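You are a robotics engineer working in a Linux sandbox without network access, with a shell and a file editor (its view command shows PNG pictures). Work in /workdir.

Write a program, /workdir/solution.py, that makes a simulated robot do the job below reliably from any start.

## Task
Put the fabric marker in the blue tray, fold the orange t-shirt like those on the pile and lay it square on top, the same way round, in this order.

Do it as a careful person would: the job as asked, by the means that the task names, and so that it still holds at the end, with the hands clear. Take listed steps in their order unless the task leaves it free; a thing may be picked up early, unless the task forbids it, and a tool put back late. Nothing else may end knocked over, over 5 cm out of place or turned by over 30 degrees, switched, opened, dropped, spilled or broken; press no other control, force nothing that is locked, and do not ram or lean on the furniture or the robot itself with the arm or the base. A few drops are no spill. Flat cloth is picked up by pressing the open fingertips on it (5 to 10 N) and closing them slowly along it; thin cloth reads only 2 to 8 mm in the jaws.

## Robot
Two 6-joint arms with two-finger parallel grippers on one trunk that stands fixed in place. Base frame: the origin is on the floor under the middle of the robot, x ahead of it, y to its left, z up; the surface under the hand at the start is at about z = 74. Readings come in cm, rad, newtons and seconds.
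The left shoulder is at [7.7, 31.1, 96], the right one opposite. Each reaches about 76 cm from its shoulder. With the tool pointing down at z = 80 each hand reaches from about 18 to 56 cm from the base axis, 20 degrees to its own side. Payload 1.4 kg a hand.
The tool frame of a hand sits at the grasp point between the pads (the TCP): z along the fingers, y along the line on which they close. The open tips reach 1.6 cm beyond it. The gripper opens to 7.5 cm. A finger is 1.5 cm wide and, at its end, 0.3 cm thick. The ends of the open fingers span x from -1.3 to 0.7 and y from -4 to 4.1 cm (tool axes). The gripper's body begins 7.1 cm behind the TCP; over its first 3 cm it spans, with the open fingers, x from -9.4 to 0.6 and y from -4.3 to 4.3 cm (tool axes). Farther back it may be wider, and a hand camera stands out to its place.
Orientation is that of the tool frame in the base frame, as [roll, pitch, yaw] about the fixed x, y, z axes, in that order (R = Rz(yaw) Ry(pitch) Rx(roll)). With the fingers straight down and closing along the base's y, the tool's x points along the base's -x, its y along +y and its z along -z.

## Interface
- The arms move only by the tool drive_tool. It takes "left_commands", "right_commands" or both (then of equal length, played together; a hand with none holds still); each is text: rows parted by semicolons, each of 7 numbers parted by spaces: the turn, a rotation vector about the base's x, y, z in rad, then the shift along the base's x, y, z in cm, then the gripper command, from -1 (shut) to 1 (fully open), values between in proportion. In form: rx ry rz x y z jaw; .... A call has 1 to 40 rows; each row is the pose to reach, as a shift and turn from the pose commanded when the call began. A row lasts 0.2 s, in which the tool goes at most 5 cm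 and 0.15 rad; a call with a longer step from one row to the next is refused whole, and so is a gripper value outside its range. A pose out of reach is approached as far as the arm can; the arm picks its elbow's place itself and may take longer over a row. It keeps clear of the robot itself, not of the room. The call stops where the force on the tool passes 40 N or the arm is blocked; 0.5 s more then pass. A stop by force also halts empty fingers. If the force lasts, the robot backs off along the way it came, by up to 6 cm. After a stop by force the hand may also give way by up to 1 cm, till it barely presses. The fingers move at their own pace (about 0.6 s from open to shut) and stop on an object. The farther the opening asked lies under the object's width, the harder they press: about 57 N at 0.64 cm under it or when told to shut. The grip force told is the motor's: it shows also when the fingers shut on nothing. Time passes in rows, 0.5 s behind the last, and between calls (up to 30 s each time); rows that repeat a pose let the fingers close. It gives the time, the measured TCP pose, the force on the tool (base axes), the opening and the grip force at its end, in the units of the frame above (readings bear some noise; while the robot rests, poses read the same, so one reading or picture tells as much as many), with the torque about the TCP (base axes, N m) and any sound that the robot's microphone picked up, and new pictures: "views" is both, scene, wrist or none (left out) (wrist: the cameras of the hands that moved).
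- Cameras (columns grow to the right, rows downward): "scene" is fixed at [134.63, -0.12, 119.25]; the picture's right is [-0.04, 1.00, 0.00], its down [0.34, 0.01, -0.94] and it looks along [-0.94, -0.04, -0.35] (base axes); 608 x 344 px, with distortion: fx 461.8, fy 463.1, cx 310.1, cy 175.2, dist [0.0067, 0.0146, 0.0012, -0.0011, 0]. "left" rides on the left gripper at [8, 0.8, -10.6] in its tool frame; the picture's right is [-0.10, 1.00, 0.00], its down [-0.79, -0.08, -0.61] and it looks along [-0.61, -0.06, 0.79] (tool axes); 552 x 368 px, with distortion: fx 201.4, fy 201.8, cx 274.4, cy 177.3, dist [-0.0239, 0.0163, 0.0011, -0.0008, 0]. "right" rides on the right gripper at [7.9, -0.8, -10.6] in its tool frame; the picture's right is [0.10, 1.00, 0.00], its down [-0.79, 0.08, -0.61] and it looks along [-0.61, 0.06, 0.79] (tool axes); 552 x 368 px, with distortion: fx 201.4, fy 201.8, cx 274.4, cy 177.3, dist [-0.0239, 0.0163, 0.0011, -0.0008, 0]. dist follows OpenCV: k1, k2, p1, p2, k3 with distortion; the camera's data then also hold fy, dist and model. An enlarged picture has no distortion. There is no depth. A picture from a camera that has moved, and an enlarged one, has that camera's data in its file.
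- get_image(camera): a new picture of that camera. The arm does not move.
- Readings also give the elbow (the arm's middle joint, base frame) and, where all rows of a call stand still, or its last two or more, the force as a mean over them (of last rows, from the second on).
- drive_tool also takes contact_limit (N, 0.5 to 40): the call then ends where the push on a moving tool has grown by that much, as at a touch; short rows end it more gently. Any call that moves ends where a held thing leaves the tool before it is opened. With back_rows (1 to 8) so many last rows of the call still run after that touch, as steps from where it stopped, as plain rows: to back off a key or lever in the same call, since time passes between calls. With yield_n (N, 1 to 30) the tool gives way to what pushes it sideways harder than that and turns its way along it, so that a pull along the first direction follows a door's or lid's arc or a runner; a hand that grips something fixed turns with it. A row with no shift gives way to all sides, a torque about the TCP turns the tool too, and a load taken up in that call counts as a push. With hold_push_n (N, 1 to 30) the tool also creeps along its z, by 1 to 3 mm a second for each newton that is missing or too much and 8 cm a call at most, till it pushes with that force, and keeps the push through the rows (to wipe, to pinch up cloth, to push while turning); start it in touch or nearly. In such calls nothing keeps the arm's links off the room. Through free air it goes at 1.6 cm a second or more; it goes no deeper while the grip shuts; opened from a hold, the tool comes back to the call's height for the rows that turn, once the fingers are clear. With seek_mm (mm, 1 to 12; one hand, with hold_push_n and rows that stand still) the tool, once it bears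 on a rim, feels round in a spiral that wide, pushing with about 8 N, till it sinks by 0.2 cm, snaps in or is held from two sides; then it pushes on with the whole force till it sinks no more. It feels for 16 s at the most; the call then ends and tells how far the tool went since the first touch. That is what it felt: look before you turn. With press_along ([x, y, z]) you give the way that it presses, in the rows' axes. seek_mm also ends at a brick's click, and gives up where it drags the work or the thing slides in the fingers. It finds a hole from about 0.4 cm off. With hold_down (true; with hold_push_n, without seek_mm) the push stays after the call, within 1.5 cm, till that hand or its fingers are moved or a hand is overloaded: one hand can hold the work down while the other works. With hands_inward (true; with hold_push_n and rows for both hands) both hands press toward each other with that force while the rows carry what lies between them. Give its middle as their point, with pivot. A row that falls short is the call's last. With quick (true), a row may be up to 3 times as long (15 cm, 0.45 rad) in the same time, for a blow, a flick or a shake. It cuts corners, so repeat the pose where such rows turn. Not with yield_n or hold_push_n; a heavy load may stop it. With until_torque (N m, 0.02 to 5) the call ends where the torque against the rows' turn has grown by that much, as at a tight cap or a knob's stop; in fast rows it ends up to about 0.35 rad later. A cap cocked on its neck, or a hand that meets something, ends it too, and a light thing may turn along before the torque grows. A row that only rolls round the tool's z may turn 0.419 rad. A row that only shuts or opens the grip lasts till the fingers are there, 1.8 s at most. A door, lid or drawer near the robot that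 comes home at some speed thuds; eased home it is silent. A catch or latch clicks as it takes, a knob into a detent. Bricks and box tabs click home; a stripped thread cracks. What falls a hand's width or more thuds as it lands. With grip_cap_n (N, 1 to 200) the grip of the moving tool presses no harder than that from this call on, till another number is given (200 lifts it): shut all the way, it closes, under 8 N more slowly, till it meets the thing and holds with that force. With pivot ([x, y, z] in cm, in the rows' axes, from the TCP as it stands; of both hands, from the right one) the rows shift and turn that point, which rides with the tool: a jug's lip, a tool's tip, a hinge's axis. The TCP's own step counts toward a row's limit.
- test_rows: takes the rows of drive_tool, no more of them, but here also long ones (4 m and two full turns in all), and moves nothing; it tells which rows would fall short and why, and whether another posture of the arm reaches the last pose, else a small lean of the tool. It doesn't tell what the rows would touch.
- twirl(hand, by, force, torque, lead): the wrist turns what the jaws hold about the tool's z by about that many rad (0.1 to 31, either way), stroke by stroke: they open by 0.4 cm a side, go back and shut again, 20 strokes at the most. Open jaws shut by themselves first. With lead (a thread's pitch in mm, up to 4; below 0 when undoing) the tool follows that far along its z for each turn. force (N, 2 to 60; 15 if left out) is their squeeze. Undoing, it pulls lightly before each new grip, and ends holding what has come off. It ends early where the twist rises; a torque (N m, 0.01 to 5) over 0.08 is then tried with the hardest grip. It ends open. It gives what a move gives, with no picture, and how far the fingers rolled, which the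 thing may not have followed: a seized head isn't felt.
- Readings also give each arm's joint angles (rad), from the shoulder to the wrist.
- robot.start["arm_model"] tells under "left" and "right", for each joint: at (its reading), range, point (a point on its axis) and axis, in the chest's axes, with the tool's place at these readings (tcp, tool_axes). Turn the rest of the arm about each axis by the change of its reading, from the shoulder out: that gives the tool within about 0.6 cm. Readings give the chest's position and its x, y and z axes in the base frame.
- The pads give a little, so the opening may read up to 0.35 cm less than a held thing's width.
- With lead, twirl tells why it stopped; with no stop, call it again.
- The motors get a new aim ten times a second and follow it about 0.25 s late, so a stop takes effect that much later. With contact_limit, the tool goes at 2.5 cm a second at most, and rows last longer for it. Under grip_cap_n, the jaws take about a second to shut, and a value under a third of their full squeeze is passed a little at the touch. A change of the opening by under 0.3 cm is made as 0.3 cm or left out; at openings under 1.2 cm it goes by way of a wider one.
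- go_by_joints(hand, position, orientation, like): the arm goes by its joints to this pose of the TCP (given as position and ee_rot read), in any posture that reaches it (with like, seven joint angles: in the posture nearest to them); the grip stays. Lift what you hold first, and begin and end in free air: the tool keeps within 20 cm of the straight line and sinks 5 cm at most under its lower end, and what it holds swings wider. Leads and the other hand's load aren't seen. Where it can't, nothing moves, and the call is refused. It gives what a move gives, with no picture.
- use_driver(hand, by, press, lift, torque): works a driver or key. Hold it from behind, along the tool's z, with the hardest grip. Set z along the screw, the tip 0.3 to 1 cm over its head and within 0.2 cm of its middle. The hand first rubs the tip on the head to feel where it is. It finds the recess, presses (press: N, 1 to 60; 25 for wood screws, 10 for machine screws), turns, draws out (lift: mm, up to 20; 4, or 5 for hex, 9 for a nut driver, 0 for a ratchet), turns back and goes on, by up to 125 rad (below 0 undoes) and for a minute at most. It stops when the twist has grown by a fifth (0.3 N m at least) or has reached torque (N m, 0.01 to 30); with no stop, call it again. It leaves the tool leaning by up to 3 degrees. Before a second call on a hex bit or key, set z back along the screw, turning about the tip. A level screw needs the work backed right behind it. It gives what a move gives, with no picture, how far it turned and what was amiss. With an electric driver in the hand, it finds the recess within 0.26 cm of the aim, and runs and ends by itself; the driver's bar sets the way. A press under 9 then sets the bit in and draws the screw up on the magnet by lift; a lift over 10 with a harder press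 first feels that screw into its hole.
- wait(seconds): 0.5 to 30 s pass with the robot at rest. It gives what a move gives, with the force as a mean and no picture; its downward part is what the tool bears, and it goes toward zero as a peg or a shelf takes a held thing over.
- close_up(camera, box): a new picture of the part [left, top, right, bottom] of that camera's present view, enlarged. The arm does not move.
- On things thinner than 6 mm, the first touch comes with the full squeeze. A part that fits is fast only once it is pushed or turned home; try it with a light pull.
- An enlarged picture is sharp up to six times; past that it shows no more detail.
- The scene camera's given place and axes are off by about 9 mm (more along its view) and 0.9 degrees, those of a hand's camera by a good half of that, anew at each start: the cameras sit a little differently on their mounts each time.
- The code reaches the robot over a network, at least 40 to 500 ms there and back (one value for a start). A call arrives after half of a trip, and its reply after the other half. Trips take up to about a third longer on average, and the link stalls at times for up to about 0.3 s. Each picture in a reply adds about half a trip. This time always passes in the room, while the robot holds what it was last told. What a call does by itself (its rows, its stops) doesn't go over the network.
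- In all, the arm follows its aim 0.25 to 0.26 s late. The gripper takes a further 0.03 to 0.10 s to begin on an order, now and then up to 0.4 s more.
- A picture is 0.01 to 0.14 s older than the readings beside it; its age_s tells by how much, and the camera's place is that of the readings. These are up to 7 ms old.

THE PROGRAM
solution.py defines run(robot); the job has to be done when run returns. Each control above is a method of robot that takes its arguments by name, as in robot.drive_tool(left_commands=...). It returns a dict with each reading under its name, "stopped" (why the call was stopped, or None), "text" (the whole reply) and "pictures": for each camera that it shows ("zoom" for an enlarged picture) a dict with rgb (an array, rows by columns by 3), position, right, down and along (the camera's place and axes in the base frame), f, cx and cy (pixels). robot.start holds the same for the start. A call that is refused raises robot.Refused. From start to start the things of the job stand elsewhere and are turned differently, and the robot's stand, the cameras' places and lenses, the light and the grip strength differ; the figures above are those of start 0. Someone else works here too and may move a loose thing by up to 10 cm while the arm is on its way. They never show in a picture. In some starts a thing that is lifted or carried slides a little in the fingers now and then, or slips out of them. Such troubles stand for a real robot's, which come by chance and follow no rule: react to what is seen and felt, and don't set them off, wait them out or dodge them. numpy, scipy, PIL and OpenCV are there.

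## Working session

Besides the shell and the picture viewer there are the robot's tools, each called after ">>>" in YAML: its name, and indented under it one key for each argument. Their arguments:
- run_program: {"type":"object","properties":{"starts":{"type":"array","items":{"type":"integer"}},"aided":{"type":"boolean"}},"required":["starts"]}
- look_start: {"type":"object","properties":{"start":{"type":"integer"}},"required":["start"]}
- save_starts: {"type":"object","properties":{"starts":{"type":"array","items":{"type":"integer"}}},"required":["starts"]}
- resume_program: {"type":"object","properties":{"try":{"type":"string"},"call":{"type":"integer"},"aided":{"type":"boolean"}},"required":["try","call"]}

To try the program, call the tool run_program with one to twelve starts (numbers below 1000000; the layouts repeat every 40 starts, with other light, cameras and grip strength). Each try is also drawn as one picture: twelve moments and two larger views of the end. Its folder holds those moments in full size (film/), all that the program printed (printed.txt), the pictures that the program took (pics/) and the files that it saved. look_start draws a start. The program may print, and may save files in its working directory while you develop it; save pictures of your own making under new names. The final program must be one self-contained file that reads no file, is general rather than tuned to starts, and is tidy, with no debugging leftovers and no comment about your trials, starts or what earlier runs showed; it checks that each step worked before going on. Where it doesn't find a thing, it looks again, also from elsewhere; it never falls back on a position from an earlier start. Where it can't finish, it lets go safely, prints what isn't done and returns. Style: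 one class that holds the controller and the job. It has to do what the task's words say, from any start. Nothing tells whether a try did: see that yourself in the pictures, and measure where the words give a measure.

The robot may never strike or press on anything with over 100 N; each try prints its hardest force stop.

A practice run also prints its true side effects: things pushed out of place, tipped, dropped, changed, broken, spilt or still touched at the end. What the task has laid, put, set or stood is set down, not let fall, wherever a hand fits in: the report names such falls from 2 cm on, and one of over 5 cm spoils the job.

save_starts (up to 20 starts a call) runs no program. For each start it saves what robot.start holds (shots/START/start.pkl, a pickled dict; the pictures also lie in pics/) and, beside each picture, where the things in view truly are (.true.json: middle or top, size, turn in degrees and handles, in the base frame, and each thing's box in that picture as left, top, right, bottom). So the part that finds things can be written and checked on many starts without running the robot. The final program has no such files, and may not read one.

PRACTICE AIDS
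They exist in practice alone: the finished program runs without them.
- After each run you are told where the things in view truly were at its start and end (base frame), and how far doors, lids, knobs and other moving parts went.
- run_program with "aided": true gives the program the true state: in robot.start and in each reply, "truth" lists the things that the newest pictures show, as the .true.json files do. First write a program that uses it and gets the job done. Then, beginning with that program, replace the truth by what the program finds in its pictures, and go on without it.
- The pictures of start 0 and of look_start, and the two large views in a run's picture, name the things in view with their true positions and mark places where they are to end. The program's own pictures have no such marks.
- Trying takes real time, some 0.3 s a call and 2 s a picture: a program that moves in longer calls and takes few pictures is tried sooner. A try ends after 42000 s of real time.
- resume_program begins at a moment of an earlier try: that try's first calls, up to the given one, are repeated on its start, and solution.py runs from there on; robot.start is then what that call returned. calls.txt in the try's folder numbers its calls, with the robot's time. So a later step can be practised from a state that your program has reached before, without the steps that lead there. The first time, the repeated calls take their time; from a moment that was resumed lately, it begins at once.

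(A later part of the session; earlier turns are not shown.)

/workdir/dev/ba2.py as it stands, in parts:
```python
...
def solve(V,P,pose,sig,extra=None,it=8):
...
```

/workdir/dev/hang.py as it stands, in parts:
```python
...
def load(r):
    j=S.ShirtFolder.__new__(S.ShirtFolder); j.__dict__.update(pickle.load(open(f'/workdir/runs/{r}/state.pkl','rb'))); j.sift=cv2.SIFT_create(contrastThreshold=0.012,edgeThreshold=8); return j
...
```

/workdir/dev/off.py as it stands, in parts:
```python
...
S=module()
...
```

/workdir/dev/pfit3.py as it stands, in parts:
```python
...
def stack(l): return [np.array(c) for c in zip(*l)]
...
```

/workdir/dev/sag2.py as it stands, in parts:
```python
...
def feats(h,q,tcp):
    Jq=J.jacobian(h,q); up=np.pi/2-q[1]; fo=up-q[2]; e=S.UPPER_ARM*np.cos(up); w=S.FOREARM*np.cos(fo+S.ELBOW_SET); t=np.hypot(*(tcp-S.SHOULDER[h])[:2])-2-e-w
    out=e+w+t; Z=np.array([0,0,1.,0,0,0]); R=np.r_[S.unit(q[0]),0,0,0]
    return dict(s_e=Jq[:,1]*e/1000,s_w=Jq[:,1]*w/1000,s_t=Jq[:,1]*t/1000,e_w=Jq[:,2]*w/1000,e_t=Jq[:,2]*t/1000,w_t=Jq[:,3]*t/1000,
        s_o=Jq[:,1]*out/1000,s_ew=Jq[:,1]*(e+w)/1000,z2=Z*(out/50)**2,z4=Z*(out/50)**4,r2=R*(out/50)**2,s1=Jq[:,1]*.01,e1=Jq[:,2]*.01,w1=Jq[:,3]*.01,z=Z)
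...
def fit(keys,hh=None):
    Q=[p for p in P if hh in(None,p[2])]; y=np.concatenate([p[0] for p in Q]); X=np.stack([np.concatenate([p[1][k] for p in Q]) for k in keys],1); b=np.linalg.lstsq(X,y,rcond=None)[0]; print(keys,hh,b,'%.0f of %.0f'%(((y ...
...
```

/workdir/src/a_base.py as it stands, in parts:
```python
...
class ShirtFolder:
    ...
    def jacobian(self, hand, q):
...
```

```bash
cd /workdir; cat src/e_fold.py; cat dev/d_log.py; head -4 dev/keys.py
```

```text
    # ---------------------------------------------------------------- the shirt

    FOLD_PLACE, FOLD_ANGLE = np.array([42.8, 4.0, TABLE]), 0.7
    P = dict(line=-1.0, back=12.0, knee=20.0, bulge=1.5, ratio=1.15, w1=3.2, wh=3.8, f1=8.5, taut1=1.7, lh=0.27, hemlow=1.0,
             inset=3.3, pl=0.7, pr=0.3, w2=5.0, f2=8.5, least=0.42, cross=-0.7, taut=1.0, start=2.0, top=0.3, end=1.9,
             bulge2=1.0, low=2.2, rows2=12, toe=0.2, roll=0.12, shift=0.6, hyaw=-0.45, hu=2.4, drag=4.0)

    def pinch(self, grips, widths, push, thickness):
        """Press the open fingertips on the cloth at each hand's (point, axes) and close them along it.
        A hand that gets less than its thickness has missed a layer and tries again."""
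        def press(rows):
            return self.move(1.2, [row[2] for row in rows], **{
                hand: [(grips[hand][0] + UP * height, None, widths[hand] * part) for height, part, _ in rows] for hand in todo})

        todo = list(grips)
        for attempt in range(3):
            self.must_move(2.5, **{hand: [(grips[hand][0] + UP * 2.0, grips[hand][1], widths[hand])] for hand in todo})
            self.settle(*todo)
            shut = [(-0.3, 0.0, push), (-0.36, 0.0, push)]
            if not press([(height, 1.0, 0.0) for height in (1.4, 1.0, 0.65, 0.3, 0.0)]
                         + [(0.0, 1.0, push * part) for part in (0.15, 0.35, 0.65, 1.0, 1.0)]
                         + [(-0.06 * k, 1 - 0.16 * k, push) for k in range(1, 5)] + shut):
                press(shut)
            self.must_move(1.2, **{hand: [(grips[hand][0] + UP * 0.6, None, None)] for hand in grips})
            todo = [hand for hand in todo if not (thickness[hand] if attempt < 2 else 0.08) < self.opening(hand) < 1.5]
            if not todo:
                return
            self.must_move(2.0, **{hand: [(None, None, widths[hand]), (None, None, None), (grips[hand][0] + UP * 2.5, None, None)]
                                   for hand in todo})
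            push = min(push + 1.5, 10.0)
        raise Failed("the cloth could not be pinched")

    def carry(self, poses):
        """Take both hands through these pairs of poses and make sure that they still hold the cloth."""
        self.must_move(4.4, slack=3.0, **{hand: [(*pair[hand], 0.0) for pair in poses] for hand in HANDS})
        if min(self.opening(hand) for hand in HANDS) < 0.04:
            raise Failed("the shirt slipped out of a hand")

    def let_go(self, width, aside):
        self.must_move(3.0, **{hand: [(self.goal[hand][0] + offset, None, width)
                                      for offset in (UP * 0.2 + aside * 0.5, UP * 0.5 + aside * 0.7, UP * 3 + aside, UP * 9 + aside * 1.5)] for hand in HANDS})

    def fold_sides(self):
        """Lift the shirt by its left fold line and lay it to and fro, so that both sides end under its front."""
        P = self.P
        pitches, yaws = {"left": 0.47, "right": -0.5}, {"left": 0.0, "right": P["hyaw"]}
        for _ in range(4):
            shirt = self.shirt
            along, across = unit(shirt["angle"]), unit(shirt["angle"] + pi / 2)
            half = self.pile["width"] / 2 + P["line"]
            shoulder = shirt["u"][abs(shirt["v"] - half) < 0.4].max()
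            grips = {hand: (shirt["hem"] + along * u + across * v + UP * height, tool(shirt["angle"] + yaws[hand], pitches[hand]))
                     for hand, u, v, height in (("left", shoulder - 2.0, half, 0.2), ("right", P["hu"], half, 0.8))}
            self.must_move(left=[(grips["left"][0] + UP * 14, grips["left"][1], P["w1"]), (grips["left"][0] + UP * 9, None, None)],
                           right=[(grips["right"][0] + UP * 17 + along * 6 - across * 18, grips["right"][1], P["wh"]),
                                  (grips["right"][0] + UP * 8 + along * 3 - across * 11, None, None)])
            if self.still_there(shirt, [self.look(hand) for hand in HANDS]):
                break
            self.shirt = self.search("flat shirt", self.find_shirt)
        else:
            raise Failed("the shirt does not stay in one place")
        for _ in range(3):
            if not self.is_clear("right", grips["right"][0] - along * 0.8, grips["right"][1], P["f1"] + 3):
                grips["right"] = (grips["right"][0] + along * 0.7, grips["right"][1])
        self.must_move(2.5, left=[(grips["left"][0] + UP * 5, None, None), (grips["left"][0] + UP * 2, None, None)],
                       right=[(grips["right"][0] + UP * 2.5 + along - across * 4, None, None), (grips["right"][0] + UP * 2, None, None)])
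        self.pinch(grips, {"left": P["w1"], "right": P["wh"]}, P["f1"], {"left": 0.08, "right": P["lh"]})
        spacing = np.linalg.norm(grips["left"][0] - grips["right"][0])
        lifted = {"left": (grips["left"][0] + UP * 4.6, grips["left"][1]),
                  "right": (grips["right"][0] + UP * 4.2 - across * 2.5, grips["right"][1])}
        self.carry([{hand: ((lifted[hand][0] + grips[hand][0]) / 2, lifted[hand][1]) for hand in HANDS}, lifted])

        def pair(middle, angle, raised=1.0, laid=0.0):
            gathered = {"left": 0.0, "right": P["hemlow"] * raised * (UP * (1 - laid) + unit(angle + pi / 2) * laid)}
            return {hand: (middle + unit(angle) * SIDE[hand] * (spacing + P["taut1"] * raised) / 2 - gathered[hand],
                           turn(-unit(angle) * 0.3 * laid) @ tool(angle + yaws[hand], pitches[hand] * (1 - raised) + (0.03 + 0.31 * SIDE[hand]) * raised))
                    for hand in HANDS}

        def over_place(sideways, height):
            return self.FOLD_PLACE + unit(self.FOLD_ANGLE + pi / 2) * sideways + UP * height

        hang = shirt["half_span"] + half + 1.1
        knee = np.array([-P["back"], P["knee"] + 2 * (half - 9.7)])
        top = np.array([knee[0] + P["ratio"] * (hang - knee[1]), hang])
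        end = np.array([half - 0.7, 1.3])
        begin, first_angle = sum(pose[0] for pose in lifted.values()) / 2, atan2(*(lifted["left"][0] - lifted["right"][0])[1::-1])
        self.carry([pair(begin + (over_place(*top) - begin) * t,
                         self.FOLD_ANGLE + (first_angle - self.FOLD_ANGLE) * max(0, 1 - t) ** 1.6, t) for t in eased(14)])
        self.carry([pair(over_place(*(top + (knee - top) * t)), self.FOLD_ANGLE) for t in eased(12)])
        self.carry([pair(over_place(*(knee + (end - knee) * t + P["bulge"] * 2.83 * t * (1 - t))), self.FOLD_ANGLE, 1.0, t)
                    for t in eased(13)])
        self.let_go(2.5, unit(self.FOLD_ANGLE + pi / 2))

    def find_strip(self, views):
        """The shirt with its sides folded under: its hem's middle, its angle and its measures."""
        found = self.patches(views, around(self.FOLD_PLACE, 30), [TABLE + CLOTH], is_orange)
        if not found or len(found[0]) < 500 * CELLS ** 2:
            return None
        points = found[0]
        angle = self.mirror_axis(points, self.FOLD_ANGLE + np.arange(-0.3, 0.3, 0.005))[0]
        middle, length, width = self.rectangle(points, angle)
        hem = middle - unit(angle) * length / 2
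        u, v = (points - hem) @ unit(angle), (points - hem) @ unit(angle + pi / 2)
        collar = np.percentile(u, 99.8)
        likeness, offset = self.find_chest(views, hem + unit(angle) * (collar - 11) + UP * CLOTH, angle)
        if abs(width - self.pile["width"]) > 5 or abs(collar - self.shirt["length"]) > 5 or likeness < 0.25:
            return None
        return {"points": points, "hem": hem, "angle": angle, "u": u, "v": v, "length": collar, "width": width,
                "likeness": likeness, "off_middle": offset[1]}

    def look_at_strip(self):
        """See that the pile is where it was, and how the strip lies."""
        along, across = unit(self.FOLD_ANGLE), unit(self.FOLD_ANGLE + pi / 2)
        poses = {hand: [(self.FOLD_PLACE + across * 17 * SIDE[hand] - along * 2 + UP * 22,
                         tool(self.FOLD_ANGLE - SIDE[hand] * 1.4, 0.15), OPEN)] for hand in HANDS}
        self.must_move(left=poses["left"], right=[(self.pile["middle"] + [1, 9, 18], tool(-0.9, -0.25), OPEN)])
        if not self.still_there(self.pile, [self.look("right")]):
            self.pile = self.search("pile", lambda seen: self.find_pile(seen, around(self.pile["middle"], 24)))
        self.must_move(**poses)
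        views = [self.look(hand) for hand in HANDS] + [self.scene_view(around(self.FOLD_PLACE, 25), (TABLE, TABLE + 2))]
        return self.search("evenly folded strip", self.find_strip, views)

    def fold_onto_pile(self, strip):
        """Lift the strip by its middle, so that it hangs doubled, and lay it on the pile from the far edge."""
        P = self.P
        pile, pitches = self.pile, {"left": P["pl"], "right": P["pr"]}
        yaws = {"left": -pi / 2, "right": pi / 2 - P["toe"]}
        crease = strip["length"] / 2 + P["cross"]
        edges = strip["v"][abs(strip["u"] - crease) < 0.5]
        begin = strip["hem"] + unit(strip["angle"]) * crease + unit(strip["angle"] + pi / 2) * (edges.min() + edges.max()) / 2
        spacing = np.ptp(edges) - 2 * P["inset"]

        def pair(middle, angle, taut=P["taut"], roll=0.0):
            return {hand: (middle + unit(angle + pi / 2) * SIDE[hand] * (spacing + taut) / 2,
                           turn(unit(angle + pi / 2) * roll) @ tool(angle + yaws[hand], pitches[hand])) for hand in HANDS}

        begin[2] = TABLE + 2 * CLOTH
        grips = pair(begin, strip["angle"], 0.0)
        self.must_move(**{hand: [(point + UP * 8 + unit(strip["angle"] + pi / 2) * SIDE[hand] * 2, axes, P["w2"])]
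                          for hand, (point, axes) in grips.items()})
        self.pinch(grips, dict.fromkeys(HANDS, P["w2"]), P["f2"], dict.fromkeys(HANDS, P["least"]))
        hang = strip["length"] - crease + P["top"]
        lifted = begin + UP * (hang + 1.5)
        self.carry([pair(begin + (lifted - begin) * t, strip["angle"]) for t in eased(11)])
        toward = unit(pile["angle"])
        top = pile["middle"] + toward * (pile["length"] / 2 + 0.9 + P["start"]) + UP * (hang + 0.6)
        top += unit(pile["angle"] + pi / 2) * P["shift"]
        end = pile["middle"] - toward * (pile["length"] / 2 - P["end"]) + UP * P["low"]
        self.carry([pair(np.r_[(lifted + (top - lifted) * t)[:2], lifted[2] + (top - lifted)[2] * min(1, 2 * t)],
                         strip["angle"] + wrap(pile["angle"] - strip["angle"]) * min(1, 1.3 * t)) for t in eased(17)])
        low, short = top - UP * P["drag"], end + toward * P["drag"] + UP * 0.4
        self.carry([pair(top + (low - top) * t, pile["angle"]) for t in eased(4)]
                   + [pair(low + (short - low) * t + (UP - toward) * P["bulge2"] * 2.83 * t * (1 - t), pile["angle"], P["taut"], P["roll"] * t)
                      for t in eased(P["rows2"])])
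        self.settle(*HANDS)
        self.carry([pair(short + (end - short) * t, pile["angle"], P["taut"], P["roll"]) for t in eased(6)])
        self.let_go(2.2, toward * 0.9)

    def look_at_pile(self):
        """Take the left hand away and look at the pile from above and from both sides."""
        middle, angle = self.pile["middle"], self.pile["angle"]
        self.must_move(left=[((30, 0, 100), tool(-1.0, 0.3), OPEN), self.rest_pose("left")],
                       right=[(np.r_[middle[:2] + [-3, -6], 99], tool(1.2, 0.1), OPEN)])
        views = []
        for ahead, aside, height, yaw, pitch in ((0, 3, 103, 1.45, -0.22), (-1, 2, 101, -1.3, -0.3)):
            tip = np.r_[middle[:2], height] + unit(angle) * ahead + unit(angle + pi / 2) * aside
            self.must_move(right=[(tip, tool(angle + yaw, pitch), OPEN)])
            views.append(self.look("right"))
        self.must_move(right=[((27, -45, 103), tool(-0.3), OPEN)])
        return views + [self.scene_view(around(middle, 16), (TABLE, middle[2] + 5))]

    def pile_fault(self, views):
        """What is wrong with the way the shirt lies on the pile, if anything."""
        pile = self.pile
        middle, angle = pile["middle"], pile["angle"]
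        top = self.height_of(views, middle, angle, (8, 7), middle[2] + np.arange(-1, 6, 0.25))[0]
        likeness, offset = self.find_chest(views, np.r_[middle[:2], top], angle)
        found = self.patches(views[:-1], around(middle, 20), [middle[2] + 1.2], is_orange, 0.85)
        if top < middle[2] + 1 or not found:
            return "the shirt is not seen on the pile"
        if likeness < 0.45 or abs(offset[1]) > 2.5:
            return "the collar is not in the middle on top"
        reach = abs((found[0] - middle) @ turn(UP * angle))[:, :2].max(axis=0)
        overhang = (reach - np.array([pile["length"], pile["width"]]) / 2 - PILE_FRINGE).max()
        return f"the shirt overhangs the pile by {overhang:.1f} cm" if overhang > 2.5 else None

    def fold_shirt(self):
        """Fold the shirt onto the pile. After a mishap, go on if it still lies flat or as a strip."""
        strip = None
        for _ in range(3):
            try:
                if strip is None:
                    self.fold_sides()
                    strip = self.look_at_strip()
                return self.fold_onto_pile(strip)
            except Failed as trouble:
                self.withdraw()
                views = self.tour(self.look) + self.scene_views()
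                strip, flat = self.find_strip(views), self.find_shirt(views)
                if not (strip or flat):
                    raise Failed(f"{trouble}, and the shirt no longer lies smooth")
                self.shirt = flat or self.shirt
        raise Failed("three attempts at folding failed")



# ================= development wrapper =================
import pickle,time,traceback
np.set_printoptions(precision=2,suppress=True,linewidth=220)
class Dev(ShirtFolder):
    def say(s,*a): print(*a,file=s.out)
    def move(s,step,push,**paths):
        import sys
        f=sys._getframe(1); names=[]
        while f and len(names)<2:
            if f.f_code.co_name not in('must_move','move','carry') or 0: names.append(f.f_code.co_name+':%d'%f.f_lineno)
            f=f.f_back
        ok=super().move(step,push,**paths); r=s.last
        o='%s t=%.1f real=%.0f'%(names[0],r['t'],time.time()-s.t0)
        for h in paths:
            p,R=s.true_pose(h); g=s.goal[h]
            o+=' | %s %s d%s a%.0f w%.2f Fz%.0f'%(h[0],p.round(1),(p-g[0]).round(1),np.degrees(np.linalg.norm(turn_vector(R@g[1].T))),s.opening(h),r[h+'_force'][2])
        if not ok: o+=' STOP '+str(r['stopped'])[:40]+'..'+str(r['stopped'])[-260:]+str([k[:5]+str(v) for k,v in r.items() if 'reach' in k])
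        for k in r:
            if 'sound' in k: o+=' [%s: %s]'%(k,r[k])
        s.say(' '.join(o.split())); return ok
    def carry(s,poses):
        try: super().carry(poses)
        finally:
            s.n+=1
            if s.n in SHOTS:
                c=(s.goal['left'][0]+s.goal['right'][0])/2
                s.keep.setdefault('shots',{})[s.n]=s.scene_view(around(c,SHOTS[s.n]),(TABLE,c[2]+4))
    def note(s,name,x):
        s.say('  >',name,x if not isinstance(x,dict) else {k:(np.round(v,2).tolist()) for k,v in x.items() if np.size(v)<5}); return x
    def search(s,name,find,views=None): return s.note(name,super().search(name,find,views))
    def plan_hold(s,*a):
        h=super().plan_hold(*a); s.say('  > hold',a[0],h and np.round(h,2)); return h
    def look_at_strip(s):
        st=super().look_at_strip(); s.keep['strip']=st; s.keep['stripviews']=s.keep['looks'][-2:]; s.truth('strip')
        s.say('  > edges',[(u,round(float(st['v'][abs(st['u']-u)<.5].min()),1),round(float(st['v'][abs(st['u']-u)<.5].max()),1)) for u in (2,10,21,30,38) if (abs(st['u']-u)<.5).any()]); return st
    def look_at_pile(s):
        v=super().look_at_pile(); s.keep['final']=v; s.truth('final'); return v
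    def truth(s,name):
        if 'truth' in s.robot.start:
            s.keep['truth '+name]=s.robot.get_image(camera='scene')['truth']
    def sight(s,v):
        r=super().sight(v); s.say('  > sight',v['camera'],r and '%.1f'%v['surprise']); return r
    def look(s,h):
        v=super().look(h); s.keep.setdefault('looks',[]).append(v); return v
    def scene_view(s,*a):
        v=super().scene_view(*a); s.keep.setdefault('zooms',[]).append(v); return v
    def survey(s):
        v=super().survey(); s.keep['survey']=v; return v
SHOTS={3:24,6:14,7:17}
def run(robot):
    j=Dev(robot); j.out=open('out.txt','w',buffering=1); j.t0=time.time(); j.n=0; j.keep={}
    k=which(robot); j.P=dict(j.P,**VAR.get(k,{})); j.say('layout',k,VAR.get(k))
    try: (WORK(j) if 'WORK' in globals() else j.run())
    except Exception: j.say(traceback.format_exc()[-900:])
    j.out.close()
    pickle.dump({a:b for a,b in j.__dict__.items() if a not in('robot','sift','out','last','map_views')},open('state.pkl','wb'))
KEYS={0: [26.71, 46.07, 99.91, 30.11, -14.37, 98.37], 1: [30.73, 13.57, 95.27, 30.76, -13.13, 95.26], 2: [26.26, 46.04, 98.1, 31.0, -12.28, 95.31], 3: [24.79, 10.73, 101.15, 37.66, -18.99, 95.29], 4: [31.05, 11.98, 95.33, 31.24, -11.69, 95.3], 5: [32.97, 52.34, 95.39, 24.96, -10.01, 100.83], 6: [35.06, 18.36, 95.32, 31.46, -10.87, 95.37], 7: [26.8, 45.99, 101.14, 30.94, -13.0, 95.37], 8: [25.95, 46.29, 101.71, 30.98, -12.26, 98.98], 9: [31.64, 10.55, 98.91, 30.77, -11.75, 95.41], 10: [32.24, 52.96, 95.38, 30.14, -14.37, 101.52], 11: [35.21, 18.36, 95.32, 35.46, -17.33, 95.3], 12: [31.78, 11.28, 97.95, 30.79, -12.86, 95.34], 13: [36.04, 16.17, 95.35, 25.24, -10.39, 102.04], 14: [29.99, 14.69, 100.07, 30.81, -12.69, 95.3], 15: [31.4, 13.02, 98.4, 29.7, -15.24, 97.5], 16: [35.57, 17.05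, 95.31, 30.81, -12.04, 97.66], 17: [33.6, 51.32, 95.13, 31.26, -11.72, 99.21], 18: [30.69, 13.08, 95.25, 28.86, -16.76, 101.26], 19: [25.92, 46.95, 95.19, 37.92, -18.93, 95.27], 20: [26.51, 45.73, 101.55, 31.26, -11.68, 95.36], 21: [32.36, 7.82, 95.4, 28.38, -17.36, 101.6], 22: [32.77, 52.34, 95.34, 29.79, -15.03, 100.75], 23: [26.22, 46.29, 95.16, 30.9, -12.44, 95.33], 24: [35.39, 18.29, 95.32, 30.45, -13.64, 98.88], 25: [31.66, 10.2, 95.3, 30.85, -13.3, 101.51], 26: [30.92, 13.11, 95.34, 30.97, -12.61, 99.06], 27: [26.14, 7.54, 99.22, 30.71, -13.22, 98.93], 28: [26.16, 46.65, 95.16, 31.15, -12.02, 95.33], 29: [35.79, 17.34, 95.36, 30.3, -14.1, 97.74], 30: [25.25, 9.97, 101.25, 30.02, -14.48, 97.58], 31: [35.81, 17.28, 95.35, 34.52, -18.2, 95.32], 32: [36.1, 15.88, 95.31, 25.44, -9.52, 101.99], 33: [32.32, 53.45, 95.4, 25.2, -9.98, 101.77], 34: [31.35, 12.19, 99.92, 36.47, -15.66, 95.29], 35: [31.27, 11.64, 95.31, 25.7, -9.07, 100.12], 36: [30.49, 13.53, 98.7, 31.23, -11.6, 97.72], 37: [35.96, 16.68, 95.3, 26.16, -8.57, 99.21], 38: [31.15, 11.98, 99.77, 35.93, -16.48, 95.3], 39: [35.76, 17.17, 95.29, 30.84, -13.19, 100.89]}
def which(robot):
    v=np.array([*robot.start["left_position"],*robot.start["right_position"]])
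    return min(KEYS,key=lambda k:np.abs(v-KEYS[k]).sum())
```

```bash
cd /workdir/dev; cat sag.py; echo -----; cat sag2.py; echo -----; cat dry.py; echo ----; cat ed.py; echo ---; cat off.py; echo ---; cat hang.py
```

```text
from hang import *
import glob,os
D=[]
for d in sorted(glob.glob('/workdir/runs/02[012]*')):
    j=load(os.path.basename(d))
    for h in S.HANDS:
        rows=[]
        for v in j.keep['survey']+j.keep['looks']:
            if v['camera']!=h or ('surprise' not in v and not any(v is w for w in j.keep['survey'])): continue
            A=v['axes']@v['mount'][1].T; rot=S.turn_vector(A@v['tool'].T)
            e=np.r_[v['place']-A@(v['mount'][0]+j.mount_shift[h])-v['tcp'],rot]
            rows.append((j.inverse(h,v['tcp'],v['tool']),e,v['terms'],v['tcp'],'surprise' in v))
        D.append((d[-11:],h,[r for r in rows if r[0] is not None]))
pickle.dump(D,open('sag.pkl','wb'))
-----
from off import *
D=pickle.load(open('sag.pkl','rb')); J=S.ShirtFolder.__new__(S.ShirtFolder); N=S.ShirtFolder.POSE_NOISE
def feats(h,q,tcp):
    Jq=J.jacobian(h,q); up=np.pi/2-q[1]; fo=up-q[2]; e=S.UPPER_ARM*np.cos(up); w=S.FOREARM*np.cos(fo+S.ELBOW_SET); t=np.hypot(*(tcp-S.SHOULDER[h])[:2])-2-e-w
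    out=e+w+t; Z=np.array([0,0,1.,0,0,0]); R=np.r_[S.unit(q[0]),0,0,0]
    return dict(s_e=Jq[:,1]*e/1000,s_w=Jq[:,1]*w/1000,s_t=Jq[:,1]*t/1000,e_w=Jq[:,2]*w/1000,e_t=Jq[:,2]*t/1000,w_t=Jq[:,3]*t/1000,
        s_o=Jq[:,1]*out/1000,s_ew=Jq[:,1]*(e+w)/1000,z2=Z*(out/50)**2,z4=Z*(out/50)**4,r2=R*(out/50)**2,s1=Jq[:,1]*.01,e1=Jq[:,2]*.01,w1=Jq[:,3]*.01,z=Z)
P=[]
for n,h,rows in D:
    T=np.vstack([r[2] for r in rows]); C=T@T.T+np.diag(np.tile(N**2,len(rows))); W=np.linalg.inv(np.linalg.cholesky(C))
    F=[feats(h,r[0],r[3]) for r in rows]; P.append((W@np.concatenate([r[1] for r in rows]),{k:W@np.concatenate([f[k] for f in F]) for k in F[0]},h))
y=np.concatenate([p[0] for p in P]); print(len(y),'base',y@y)
def fit(keys,hh=None):
    Q=[p for p in P if hh in(None,p[2])]; y=np.concatenate([p[0] for p in Q]); X=np.stack([np.concatenate([p[1][k] for p in Q]) for k in keys],1); b=np.linalg.lstsq(X,y,rcond=None)[0]; print(keys,hh,b,'%.0f of %.0f'%(((y-X@b)**2).sum(),y@y)); return b
if __name__=='__main__':
  for k in P[0][1]: fit([k])
  for ks in (['s_e','s_w','s_t'],['s_e','s_w','s_t','e_w','e_t','w_t'],['s_ew','e_w'],['s_ew','e_w','s1','e1','w1'],['z2','z'],['z4','z'],['z4','r2','z'],['s_o','e_w','w_t'],list(P[0][1])): fit(ks)
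  fit(['s_ew','e_w'],'left'); fit(['s_ew','e_w'],'right')
-----
"""kinematic dry run with the truth in place of the pictures"""
import sys,time; sys.path.insert(0,'/workdir/dev')
from off import *
import lib,hem
from scipy.spatial.transform import Rotation as Rot
j0,v0=survey(61); SH=j0.find_shirt(v0)
ALL={}
class Fake:
    def __init__(s,k):
        s.start=pickle.load(open(f'/workdir/shots/{k%40}/start.pkl','rb')); s.k=k; s.r=dict(s.start); s.t=0; s.worst={}; s.tag=''; s.hold={}
        s.c={h:(np.array(s.r[h+'_position']),Rot.from_euler('xyz',s.r[h+'_ee_rot'])) for h in S.HANDS}
    def note(s,k,v):
        if v<s.worst.get(k,(99,))[0]: s.worst[k]=(round(float(v),1),s.tag)
        key=(k,s.tag+(' '+s.info[0] if 'beam' in k else '')); ALL[key]=min(ALL.get(key,(99,0)),(round(float(v),1),s.k,getattr(s,'info',(0,))[1:]))
    def test_rows(s,**a):
        h=list(a)[0][:-9]; w=np.array(a[h+'_commands'].split(),float); c=hem.beam(h,s.c[h][0]+w[3:6],(Rot.from_rotvec(w[:3])*s.c[h][1]).as_matrix(),(w[6]+1)*3.75)
        return dict(text='ok' if c>0 else 'would fall short')
    def drive_tool(s,**a):
        r=dict(s.r); r['stopped']=None; tr={}; W={}
        for h in S.HANDS:
            if h+'_commands' not in a: continue
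            rows=np.array([[float(x) for x in l.split()] for l in a[h+'_commands'].split(';')]); assert len(rows)<=40
            p0,R0=s.c[h]; pp,Rp=p0,R0; tr[h]=[]
            for i,w in enumerate(rows):
                p=p0+w[3:6]; R=Rot.from_rotvec(w[:3])*R0
                assert np.linalg.norm(p-pp)<=5.001 and (R*Rp.inv()).magnitude()<=.1501
                s.note('reach',10*lib.margin(h,p,R.as_matrix())); pp,Rp=p,R; tr[h].append((p,R.as_matrix()))
            W[h]=(rows[:,6]+1)*3.75; s.c[h]=(p,R); r[h+'_position']=list(p); r[h+'_ee_rot']=list(R.as_euler('xyz')); r[h+'_grip_width']=max(1.7 if 'marker' in s.tag else .6,(w[6]+1)*3.75)
        n=len(rows)
        for i in range(0,n):
            P={h:tr[h][i] if h in tr else (s.c[h][0],s.c[h][1].as_matrix()) for h in S.HANDS}
            sp={h:lib.spheres(h,*P[h]) for h in P}
            s.note('arms',hem.arms(P['left'],P['right']))
            for h in tr:
                s.info=(h[0],int(hem.pfit2.dist(hem.X,P[h][0][None],P[h][1][None],W[h][i:i+1],np.array([S.SIDE[h]]),True).argmin()),np.round(P[h][0]+P[h][1][:,2]*1.6,1).tolist(),np.round(P[h][1][:,2],2).tolist()); s.note('beam',hem.beam(h,*P[h],W[h][i])); e=s.j.error_terms(h,S.ShirtFolder.inverse(h,*P[h]))@s.j.arm_error[h]; p_,R_=P[h][0]+e[:3],S.turn(e[3:])@P[h][1]
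                y=sp[h][13:].copy(); y[18:,:3]=(y[18:,:3]-P[h][0])@P[h][1]@R_.T+p_; s.note('cam',(y[-2:,2]-y[-2:,3]).min()-74); s.note('realbeam',hem.beam(h,p_,R_,W[h][i]))
                if 'onto' not in s.tag and 'let_go' not in s.tag:
                    l=abs((y[:,:3]-s.pile['middle'])@S.turn(S.UP*s.pile['angle'])); s.note('pile',(np.linalg.norm(np.maximum(np.c_[l[:,0]-11.5,l[:,1]-9.5,y[:,2]-80.2],0),axis=1)-y[:,3]).min())
        s.t+=n*.2+.7; r['t']=s.t; s.r=r; return r
def rect(c,a,l,w,z):
    g=S.ShirtFolder.grid((-l/2,l/2,-w/2,w/2),0,4.).reshape(-1,3); return g@S.turn(S.UP*a).T+[c[0],c[1],z]
class Dry(S.ShirtFolder):
    def stow_marker(s,v):
        if not os.environ.get('NOM'): return super().stow_marker(v)
        s.m=(s.tray['middle'],s.tray['angle']); return s.tray
    def move(s,step,push,**p):
        f=sys._getframe(1); n=[]
        while f: n.append(f.f_code.co_name); f=f.f_back
        s.robot.tag='/'.join([x for x in n if x not in('must_move','work','<module>','carry','stow_marker')][:2]); return super().move(step,push,**p)
    def survey(s): (s.rest(*S.HANDS) if os.environ.get('NOM') else s.tour(s.look)); return [1]
    def look(s,h): return 1
    def scene_view(s,*a): return 1
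    def still_there(s,*a): return True
    def find_shirt(s,v): return SH
    def find_pile(s,v,b=None): return s.robot.pile
    def find_tray(s,v): return s.tray
    def find_marker(s,v,box=None,floor=74.): return dict(middle=np.r_[s.m[0][:2],floor],angle=s.m[1])
    def set_marker_down(s,h,held): super().set_marker_down(h,held); s.m=held; s.holds.append(np.round(held[1:],1).tolist())
    def find_strip(s,v):
        a=s.FOLD_ANGLE; p=rect(s.FOLD_PLACE+S.unit(a),a,43,19,74.4); hem=s.FOLD_PLACE-S.unit(a)*20.5
        return dict(points=p,hem=hem,angle=a,u=(p-hem)@S.unit(a),v=(p-hem)@S.unit(a+np.pi/2),length=44,width=19,likeness=1,off_middle=0)
    def pile_fault(s,*a): return None
    def judge_pile(s,*a): return []
if __name__=='__main__':
    exec(open('/workdir/dev/var.py').read()); ks=list(map(int,sys.argv[1:]))
    for k,err,sh,pile in hem.E:
        if ks and k not in ks: continue
        T=truth(k); r=Fake(k); M=T['fabric marker'][0]; Y=T['blue tray'][0]; r.pile=pile; SH.update(sh)
        j=r.j=Dry(r); j.arm_error=err; [j.take_over(h,7.5) for h in S.HANDS]; c=Y.get('top',Y.get('centre')); j.holds=[]
        if hasattr(j,'P'): j.P=dict(j.P,**VAR.get(k,{}))
        j.tray=dict(middle=np.r_[c[:2],74.4],angle=np.radians(Y['yaw']),length=18.6,width=9.2,points=rect(c,np.radians(Y['yaw']),18,9,77)); j.m=(np.array(M['centre']),np.radians(M['yaw']))
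        try: j.work([1,2])
        except S.Failed as x: print(k,'FAILED '+str(x)+' '+r.tag)
        if ks: print(k,'t=%.0f'%r.t,j.holds,' '.join('%s %.1f(%s)'%(a,b[0],b[1][:14]) for a,b in r.worst.items()))
    for (a,tag),v in sorted(ALL.items()):
        if v[0]<dict(reach=.3,arms=2.5,beam=2,realbeam=2,cam=1.5,pile=3)[a]: print(a,tag,v)
----
def sub(f,*pairs):
    f='/workdir/'+f; s=open(f).read()
    for a,b in zip(pairs[::2],pairs[1::2]):
        assert s.count(a)==1,(f,a,s.count(a)); s=s.replace(a,b)
    open(f,'w').write(s)
def cut(f,begin,end,new):
    f='/workdir/'+f; s=open(f).read(); a=s.index(begin); b=s.index(end,a) if end else len(s); open(f,'w').write(s[:a]+new+s[b:])
---
"""offline helpers: rebuild a survey from a run's raw.pkl"""
import sys,pickle,cv2,numpy as np,json,glob,types,os
np.set_printoptions(precision=2,suppress=True,linewidth=200)
def module():
    m=types.ModuleType('S'); src=''.join(open(f).read() for f in sorted(glob.glob('/workdir/src/*.py'))); exec(compile(src,'S','exec'),m.__dict__); return m
S=module()
class R: pass
def truth(k):
    o={}
    for f in glob.glob(f'/workdir/shots/{k%40}/pics/*.true.json'):
        d=json.load(open(f)); d=d if isinstance(d,list) else d.get('things',d)
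        for t in d: o.setdefault(t['name'],[]).append(t)
    return o
def survey(k,run='014',fresh=False):
    r=R(); r.start=pickle.load(open(f'/workdir/shots/{k%40}/start.pkl','rb')); j=S.ShirtFolder(r)
    c=f'/tmp/sv_{run}_{k}.pkl'
    if os.path.exists(c) and not fresh:
        d,v=pickle.load(open(c,'rb')); j.__dict__.update(d); return j,v
    v,_,_=pickle.load(open(f'/workdir/runs/{run}_start{k}/raw.pkl','rb'))
    for h in S.HANDS: j.find_fingers(h,[x for x in v if x['camera']==h])
    j.make_map(v); pickle.dump(({a:b for a,b in j.__dict__.items() if a not in('robot','sift')},v),open(c,'wb')); return j,v
KS=[40,43,46,49,52,55,58,61,64,67,70,73]
def show(ims,cols,out='/workdir/pics/a.png'):
    ims=[np.clip(i,0,255).astype(np.uint8) for i in ims]; ims=[np.dstack([i]*3) if i.ndim==2 else i for i in ims]
    h=max(i.shape[0] for i in ims); w=max(i.shape[1] for i in ims)
    ims=[np.pad(i,((0,h-i.shape[0]+2),(0,w-i.shape[1]+2),(0,0))) for i in ims]
    while len(ims)%cols: ims.append(ims[0]*0)
    cv2.imwrite(out,np.vstack([np.hstack(ims[i:i+cols]) for i in range(0,len(ims),cols)])[:,:,::-1])
---
"""hang.py run... : hanging shirt rectified, and final top view with the pile's outline"""
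import sys,pickle,cv2,numpy as np,re; sys.path.insert(0,'/workdir/dev')
from off import S
def load(r):
    j=S.ShirtFolder.__new__(S.ShirtFolder); j.__dict__.update(pickle.load(open(f'/workdir/runs/{r}/state.pkl','rb'))); j.sift=cv2.SIFT_create(contrastThreshold=0.012,edgeThreshold=8); return j
def plane(j,v,o,a,b,ra,rb,sc):
    A,B=np.meshgrid(np.arange(*ra,1/sc),np.arange(*rb,1/sc),indexing='ij'); return j.sample(v,o+A[...,None]*a+B[...,None]*b)[0].astype(np.uint8)
if __name__=='__main__':
  rows=[]
  for r in sys.argv[1:]:
    j=load(r); p=j.pile; t=S.unit(p['angle']); n=S.unit(p['angle']+np.pi/2); sc=11; Z=j.keep['zooms']
    im=plane(j,Z[-3],p['middle']+t*(p['length']/2+.9+j.P['start']),-S.UP,n,(-28,4),(-16,16),sc)
    for y in(-9.45,0,9.45): cv2.line(im,(int((16+y)*sc),0),(int((16+y)*sc),400),(0,255,0),1)
    cv2.line(im,(0,28*sc),(400,28*sc),(0,255,0),1)
    ims=[im]
    for v in j.keep['final']:
        im=plane(j,v,p['middle']+S.UP*1.2+t*.5,t,n,(-16,16),(-16,16),sc); cv2.rectangle(im,(int((16-9.45)*sc),int((16-11.45)*sc)),(int((16+9.45)*sc),int((16+11.45)*sc)),(0,255,0),1); ims.append(im)
    im=np.hstack(ims); cv2.putText(im,r,(4,16),0,.5,(255,255,0),1); rows.append(im)
  cv2.imwrite('/workdir/pics/a.png',np.vstack(rows)[...,::-1])
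```

```bash
cd /workdir/dev; cat > sag3.py <<'E'
from sag2 import *
def run(b,spread,keys):
    out=[];co=[]
    for n,h,rows in D:
        K=np.eye(16); p=np.zeros(16); p[15]=1/spread
        for q,e,T,tcp,sur in rows:
            f=feats(h,q,tcp); col=sum(f[k]*x for k,x in zip(keys,b)); T=np.c_[T,col*spread]
            x=np.linalg.solve(K,p)
            if sur: out.append((h=='left',*tcp,*(e-T@x)))
            W=np.diag(1/N**2); K=K+T.T@W@T; p=p+T.T@W@e
        co.append(np.linalg.solve(K,p)[15]*spread)
    o=np.array(out); far=np.hypot(o[:,1]-6,o[:,2]-np.where(o[:,0]>0,30,-30))
    print(keys,spread,'rms',np.sqrt((o[:,4:7]**2).mean(0)),np.degrees(np.sqrt((o[:,7:]**2).mean(0))),'co %.2f+-%.2f'%(np.mean(co),np.std(co)))
    for lo,hi in((0,25),(25,35),(35,45),(45,55),(55,90)):
        for L in(1,0):
            m=(far>lo)&(far<=hi)&(o[:,0]==L)
            if m.sum(): print('   ',lo,hi,'LR'[1-L],m.sum(),o[m,4:7].mean(0),o[m,4:7].std(0))
run([0],1,['z'])
for ks in (['s_e','s_w','s_t','e_w','e_t','w_t'],['s_o','e_w','w_t'],['s_o','w_t'],['s_e','s_w','s_t']):
    b=fit(ks)
    for sp in (.01,.3): run(b,sp,ks)
E
python3 sag3.py
```

```text
4530 base 4078.151496313681
['z'] 1 rms [0.21 0.18 0.26] [0.44 0.4  0.17] co 1.00+-0.00
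    0 25 L 36 [-0.06  0.02 -0.01] [0.08 0.06 0.07]
    0 25 R 64 [-0.06 -0.01  0.09] [0.06 0.07 0.06]
    25 35 L 49 [-0.07  0.01 -0.01] [0.08 0.06 0.06]
    25 35 R 81 [ 0.07 -0.07 -0.04] [0.11 0.11 0.14]
    35 45 L 20 [-0.03 -0.   -0.02] [0.06 0.06 0.04]
    35 45 R 2 [-0.    0.01 -0.06] [0.01 0.03 0.03]
    45 55 L 10 [-0.13 -0.11 -0.16] [0.11 0.09 0.11]
    45 55 R 73 [-0.04 -0.08 -0.14] [0.13 0.23 0.3 ]
    55 90 L 36 [-0.33  0.07 -0.29] [0.48 0.19 0.11]
    55 90 R 24 [ 0.06 -0.24 -0.58] [0.17 0.35 0.38]
['s_e', 's_w', 's_t', 'e_w', 'e_t', 'w_t'] None [ 0.26 -0.24  0.34  0.09  0.01  0.53] 2922 of 4078
['s_e', 's_w', 's_t', 'e_w', 'e_t', 'w_t'] 0.01 rms [0.19 0.13 0.17] [0.33 0.37 0.17] co 1.00+-0.00
    0 25 L 36 [-0.03  0.01 -0.03] [0.08 0.06 0.06]
    0 25 R 64 [-0.01 -0.04  0.08] [0.06 0.07 0.06]
    25 35 L 49 [-0.07 -0.04 -0.04] [0.08 0.07 0.06]
    25 35 R 81 [ 0.07 -0.08 -0.06] [0.08 0.12 0.13]
    35 45 L 20 [-0.05  0.    0.03] [0.07 0.06 0.04]
    35 45 R 2 [-0.    0.01 -0.02] [0.02 0.04 0.06]
    45 55 L 10 [-0.12 -0.1  -0.03] [0.09 0.09 0.08]
    45 55 R 73 [ 0.04 -0.05 -0.01] [0.11 0.13 0.23]
    55 90 L 36 [-0.21 -0.01  0.03] [0.48 0.19 0.1 ]
    55 90 R 24 [ 0.08 -0.1  -0.29] [0.15 0.2  0.31]
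['s_e', 's_w', 's_t', 'e_w', 'e_t', 'w_t'] 0.3 rms [0.19 0.13 0.18] [0.34 0.37 0.17] co 0.99+-0.17
    0 25 L 36 [-0.03  0.01 -0.03] [0.08 0.06 0.06]
    0 25 R 64 [-0.   -0.04  0.08] [0.06 0.07 0.06]
    25 35 L 49 [-0.07 -0.03 -0.04] [0.08 0.07 0.06]
    25 35 R 81 [ 0.07 -0.08 -0.06] [0.08 0.12 0.13]
    35 45 L 20 [-0.05  0.    0.03] [0.07 0.06 0.04]
    35 45 R 2 [-0.    0.01 -0.02] [0.02 0.04 0.06]
    45 55 L 10 [-0.12 -0.11 -0.03] [0.1  0.09 0.09]
    45 55 R 73 [ 0.06 -0.06 -0.  ] [0.11 0.13 0.24]
    55 90 L 36 [-0.21 -0.01  0.01] [0.48 0.19 0.1 ]
    55 90 R 24 [ 0.08 -0.12 -0.3 ] [0.15 0.19 0.33]
['s_o', 'e_w', 'w_t'] None [ 0.21 -0.06  0.65] 3050 of 4078
['s_o', 'e_w', 'w_t'] 0.01 rms [0.19 0.14 0.17] [0.34 0.37 0.17] co 1.00+-0.00
    0 25 L 36 [-0.04  0.03 -0.07] [0.08 0.06 0.06]
    0 25 R 64 [-0.02 -0.03  0.06] [0.06 0.06 0.05]
    25 35 L 49 [-0.08 -0.   -0.04] [0.08 0.06 0.06]
    25 35 R 81 [ 0.06 -0.1  -0.06] [0.09 0.14 0.13]
    35 45 L 20 [-0.04 -0.01  0.05] [0.06 0.06 0.05]
    35 45 R 2 [ 0.01  0.01 -0.01] [0.03 0.04 0.06]
    45 55 L 10 [-0.07 -0.11  0.  ] [0.09 0.09 0.09]
    45 55 R 73 [ 0.06 -0.05 -0.02] [0.11 0.15 0.23]
    55 90 L 36 [-0.17 -0.01 -0.  ] [0.47 0.19 0.1 ]
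    55 90 R 24 [ 0.14 -0.11 -0.31] [0.15 0.23 0.32]
['s_o', 'e_w', 'w_t'] 0.3 rms [0.19 0.15 0.18] [0.35 0.37 0.17] co 0.99+-0.18
    0 25 L 36 [-0.04  0.03 -0.06] [0.08 0.06 0.06]
    0 25 R 64 [-0.02 -0.03  0.05] [0.06 0.06 0.05]
    25 35 L 49 [-0.08 -0.   -0.04] [0.08 0.06 0.06]
    25 35 R 81 [ 0.06 -0.11 -0.07] [0.09 0.15 0.13]
    35 45 L 20 [-0.04 -0.01  0.04] [0.06 0.06 0.05]
    35 45 R 2 [ 0.01  0.01 -0.01] [0.02 0.04 0.05]
    45 55 L 10 [-0.08 -0.11 -0.02] [0.09 0.09 0.1 ]
    45 55 R 73 [ 0.08 -0.05 -0.02] [0.11 0.15 0.25]
    55 90 L 36 [-0.19  0.   -0.04] [0.48 0.19 0.1 ]
    55 90 R 24 [ 0.14 -0.13 -0.33] [0.15 0.22 0.34]
['s_o', 'w_t'] None [0.21 0.65] 3051 of 4078
['s_o', 'w_t'] 0.01 rms [0.19 0.14 0.17] [0.34 0.37 0.17] co 1.00+-0.00
    0 25 L 36 [-0.03  0.03 -0.07] [0.08 0.06 0.06]
    0 25 R 64 [-0.02 -0.03  0.06] [0.06 0.06 0.05]
    25 35 L 49 [-0.08 -0.01 -0.04] [0.08 0.06 0.06]
    25 35 R 81 [ 0.06 -0.1  -0.07] [0.09 0.14 0.13]
    35 45 L 20 [-0.03 -0.01  0.05] [0.06 0.06 0.05]
    35 45 R 2 [ 0.01  0.01 -0.01] [0.03 0.04 0.06]
    45 55 L 10 [-0.07 -0.11  0.  ] [0.09 0.09 0.09]
    45 55 R 73 [ 0.06 -0.05 -0.02] [0.11 0.15 0.23]
    55 90 L 36 [-0.17 -0.01 -0.  ] [0.47 0.19 0.1 ]
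    55 90 R 24 [ 0.14 -0.11 -0.31] [0.15 0.22 0.32]
['s_o', 'w_t'] 0.3 rms [0.19 0.14 0.18] [0.35 0.37 0.17] co 0.99+-0.17
    0 25 L 36 [-0.04  0.03 -0.06] [0.08 0.06 0.06]
    0 25 R 64 [-0.02 -0.03  0.06] [0.06 0.06 0.05]
    25 35 L 49 [-0.08 -0.   -0.04] [0.08 0.06 0.06]
    25 35 R 81 [ 0.06 -0.1  -0.07] [0.09 0.15 0.13]
    35 45 L 20 [-0.03 -0.01  0.04] [0.06 0.06 0.05]
    35 45 R 2 [ 0.01  0.01 -0.01] [0.02 0.04 0.05]
    45 55 L 10 [-0.08 -0.11 -0.02] [0.09 0.09 0.1 ]
    45 55 R 73 [ 0.08 -0.05 -0.02] [0.11 0.15 0.25]
    55 90 L 36 [-0.19  0.   -0.04] [0.48 0.19 0.11]
    55 90 R 24 [ 0.14 -0.12 -0.33] [0.15 0.22 0.34]
['s_e', 's_w', 's_t'] None [ 0.26 -0.23  0.54] 3054 of 4078
['s_e', 's_w', 's_t'] 0.01 rms [0.2  0.14 0.17] [0.35 0.34 0.17] co 1.00+-0.00
    0 25 L 36 [-0.07 -0.   -0.02] [0.08 0.06 0.06]
    0 25 R 64 [-0.   -0.02  0.08] [0.06 0.06 0.07]
    25 35 L 49 [-0.08 -0.03 -0.04] [0.09 0.07 0.06]
    25 35 R 81 [ 0.08 -0.04 -0.08] [0.08 0.11 0.14]
    35 45 L 20 [-0.05  0.    0.03] [0.06 0.06 0.04]
    35 45 R 2 [-0.02  0.01 -0.01] [0.   0.04 0.07]
    45 55 L 10 [-0.13 -0.1  -0.02] [0.1  0.09 0.08]
    45 55 R 73 [-0.01 -0.08  0.03] [0.11 0.16 0.23]
    55 90 L 36 [-0.29  0.02  0.09] [0.48 0.19 0.1 ]
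    55 90 R 24 [ 0.02 -0.19 -0.23] [0.16 0.25 0.3 ]
['s_e', 's_w', 's_t'] 0.3 rms [0.2  0.14 0.18] [0.36 0.34 0.17] co 0.98+-0.17
    0 25 L 36 [-0.07  0.   -0.02] [0.08 0.06 0.06]
    0 25 R 64 [ 0.   -0.03  0.08] [0.06 0.06 0.07]
    25 35 L 49 [-0.08 -0.02 -0.04] [0.09 0.07 0.06]
    25 35 R 81 [ 0.08 -0.03 -0.09] [0.07 0.11 0.14]
    35 45 L 20 [-0.05  0.    0.02] [0.06 0.06 0.04]
    35 45 R 2 [-0.02  0.01 -0.02] [0.   0.04 0.07]
    45 55 L 10 [-0.13 -0.1  -0.03] [0.1  0.09 0.08]
    45 55 R 73 [-0.01 -0.09  0.04] [0.11 0.16 0.25]
    55 90 L 36 [-0.29  0.02  0.06] [0.47 0.19 0.1 ]
    55 90 R 24 [ 0.03 -0.2  -0.24] [0.16 0.24 0.33]
```

```bash
cd /workdir/dev; cat > sag4.py <<'E'
from off import *
D=pickle.load(open('sag.pkl','rb')); J=S.ShirtFolder.__new__(S.ShirtFolder); N=S.ShirtFolder.POSE_NOISE
def feats(h,q,tcp):
    Jq=J.jacobian(h,q); f={'g%d'%i:-Jq[:,i]*Jq[2,i]/1000 for i in range(1,6)}
    f.update({'q%d'%i:Jq[:,i]*q[i]/100 for i in range(6)})
    f.update({'s%d'%i:Jq[:,i]*np.tanh(-Jq[2,i]/2)/100 for i in range(3,6)})
    return f
P=[]
for n,h,rows in D:
    T=np.vstack([r[2] for r in rows]); C=T@T.T+np.diag(np.tile(N**2,len(rows))); W=np.linalg.inv(np.linalg.cholesky(C))
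    F=[feats(h,r[0],r[3]) for r in rows]; P.append((W@np.concatenate([r[1] for r in rows]),{k:W@np.concatenate([f[k] for f in F]) for k in F[0]},h))
def fit(keys):
    y=np.concatenate([p[0] for p in P]); X=np.stack([np.concatenate([p[1][k] for p in P]) for k in keys],1); b=np.linalg.lstsq(X,y,rcond=None)[0]; print(keys,b,'%.0f of %.0f'%(((y-X@b)**2).sum(),y@y)); return b
fit(['g1','g3'])
for k in P[0][1]:
    if k not in('g1','g3'): fit(['g1','g3',k])
fit(list(P[0][1]))
ks=['g1','g3','g4']; b=fit(ks)
for n,h,rows in D:
    K=np.eye(15); p=np.zeros(15)
    for q,e,T,tcp,sur in rows:
        f=feats(h,q,tcp); e=e-sum(f[k]*x for k,x in zip(ks,b)); r=e-T@np.linalg.solve(K,p)
        if sur and np.linalg.norm(r[:3])>.55: print(n,h,tcp.round(0),q,r[:3],np.degrees(r[3:]).round(1))
        W=np.diag(1/N**2); K=K+T.T@W@T; p=p+T.T@W@e
E
python3 sag4.py
```

```text
['g1', 'g3'] [0.21 0.62] 3051 of 4078
['g1', 'g3', 'g2'] [0.2  0.57 0.06] 3049 of 4078
['g1', 'g3', 'g4'] [0.21 0.66 0.51] 2962 of 4078
['g1', 'g3', 'g5'] [0.21 0.61 1.45] 3043 of 4078
['g1', 'g3', 'q0'] [ 0.2   0.62 -0.38] 2902 of 4078
['g1', 'g3', 'q1'] [0.06 0.67 0.54] 3016 of 4078
['g1', 'g3', 'q2'] [0.26 0.7  0.27] 3007 of 4078
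['g1', 'g3', 'q3'] [ 0.2   0.39 -0.72] 2983 of 4078
['g1', 'g3', 'q4'] [ 0.21  0.66 -0.92] 2974 of 4078
['g1', 'g3', 'q5'] [ 0.21  0.61 -0.05] 3046 of 4078
['g1', 'g3', 's3'] [ 0.21  0.68 -0.03] 3050 of 4078
['g1', 'g3', 's4'] [0.21 0.64 0.18] 3016 of 4078
['g1', 'g3', 's5'] [0.21 0.61 0.32] 3043 of 4078
['g1', 'g2', 'g3', 'g4', 'g5', 'q0', 'q1', 'q2', 'q3', 'q4', 'q5', 's3', 's4', 's5'] [ 0.12  0.03  0.66  0.93 10.55 -0.38  0.37  0.2  -0.39  0.02 -0.05 -0.03 -0.27 -2.41] 2701 of 4078
['g1', 'g3', 'g4'] [0.21 0.66 0.51] 2962 of 4078
020_start22 right [26. 22. 83.] [ 1.2   0.93  1.11  0.57 -0.01  0.03] [ 0.21 -0.21 -0.49] [-0.6 -0.6 -0.3]
020_start27 right [26. 21. 82.] [1.19 0.93 1.14 0.59 0.02 0.01] [ 0.03 -0.07 -0.7 ] [-0.3 -0.7 -0.2]
020_start28 right [27. 23. 82.] [ 1.2   0.9   1.22  0.39 -0.01  0.  ] [ 0.21 -0.38 -0.67] [-0.7 -0.7  0. ]
020_start29 right [26. 22. 83.] [ 1.2   0.93  1.13  0.55  0.01 -0.01] [-0.14 -0.28 -0.8 ] [-0.1 -0.7 -0.1]
020_start36 right [28. 21. 83.] [ 1.16  0.93  1.13  0.58  0.05 -0.03] [-0.01 -0.35 -0.57] [-0.7 -0.8 -0.1]
/021_start0 right [26. 21. 83.] [ 1.2   0.93  1.11  0.62 -0.03  0.02] [ 0.4  -0.29 -0.66] [-0.9 -0.7 -0.2]
/021_start3 left [60. 11. 82.] [-0.37  1.25  0.5   1.04  0.21 -0.34] [-2.79  0.87 -0.22] [0.  0.7 0. ]
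021_start34 right [ 61. -44.  90.] [-0.32  1.1   0.5   1.33  0.52 -1.75] [-0.26  0.56 -0.23] [ 0.2 -0.2  0.4]
021_start35 right [26. 22. 83.] [ 1.21  0.93  1.11  0.58 -0.05  0.07] [ 0.45  0.1  -0.49] [-0.4 -0.5 -0. ]
/021_start6 right [27. 22. 83.] [ 1.19  0.93  1.11  0.58 -0.01 -0.02] [ 0.19 -0.3  -0.64] [-0.6 -0.9 -0.3]
/021_start8 right [27. 22. 83.] [ 1.21  0.94  1.09  0.58 -0.06 -0.05] [ 0.25 -0.24 -0.58] [-0.5 -0.3 -0.3]
022_start10 right [27. 21. 83.] [ 1.19  0.87  1.21  0.54 -0.02  0.02] [ 0.4  -0.29 -0.55] [-0.9 -0.7 -0.2]
022_start11 right [27. 20. 83.] [ 1.17  0.87  1.23  0.52  0.02 -0.01] [ 0.09 -0.45 -0.53] [-0.6 -1.  -0. ]
022_start12 right [26. 23. 83.] [ 1.21  0.96  1.07  0.58 -0.02  0.06] [ 0.14 -0.35 -0.64] [-0.7 -0.8 -0.2]
022_start13 right [26. 23. 84.] [1.2  0.95 1.07 0.56 0.01 0.03] [ 0.18 -0.37 -0.58] [-0.6 -0.4  0.1]
022_start15 left [60. 11. 84.] [-0.37  1.22  0.49  1.05  0.16 -0.28] [-0.85  0.26 -0.1 ] [ 0.3 -0.2 -0. ]
022_start16 right [27. 19. 82.] [ 1.16  0.91  1.17  0.63  0.04 -0.02] [ 0.18 -0.41 -0.32] [-0.1 -0.5 -0.4]
022_start19 right [27. 20. 83.] [1.18 0.88 1.2  0.57 0.01 0.02] [ 0.25 -0.39 -0.35] [-0.5 -0.5 -0.1]
022_start20 right [26. 22. 84.] [ 1.2   1.01  0.92  0.76 -0.01  0.05] [ 0.42 -0.18 -0.54] [-0.9 -0.4 -0.1]
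/022_start9 right [27. 19. 82.] [1.17 0.96 1.09 0.71 0.01 0.02] [-0.02 -0.24 -0.78] [-0.7 -0.3 -0.2]
```

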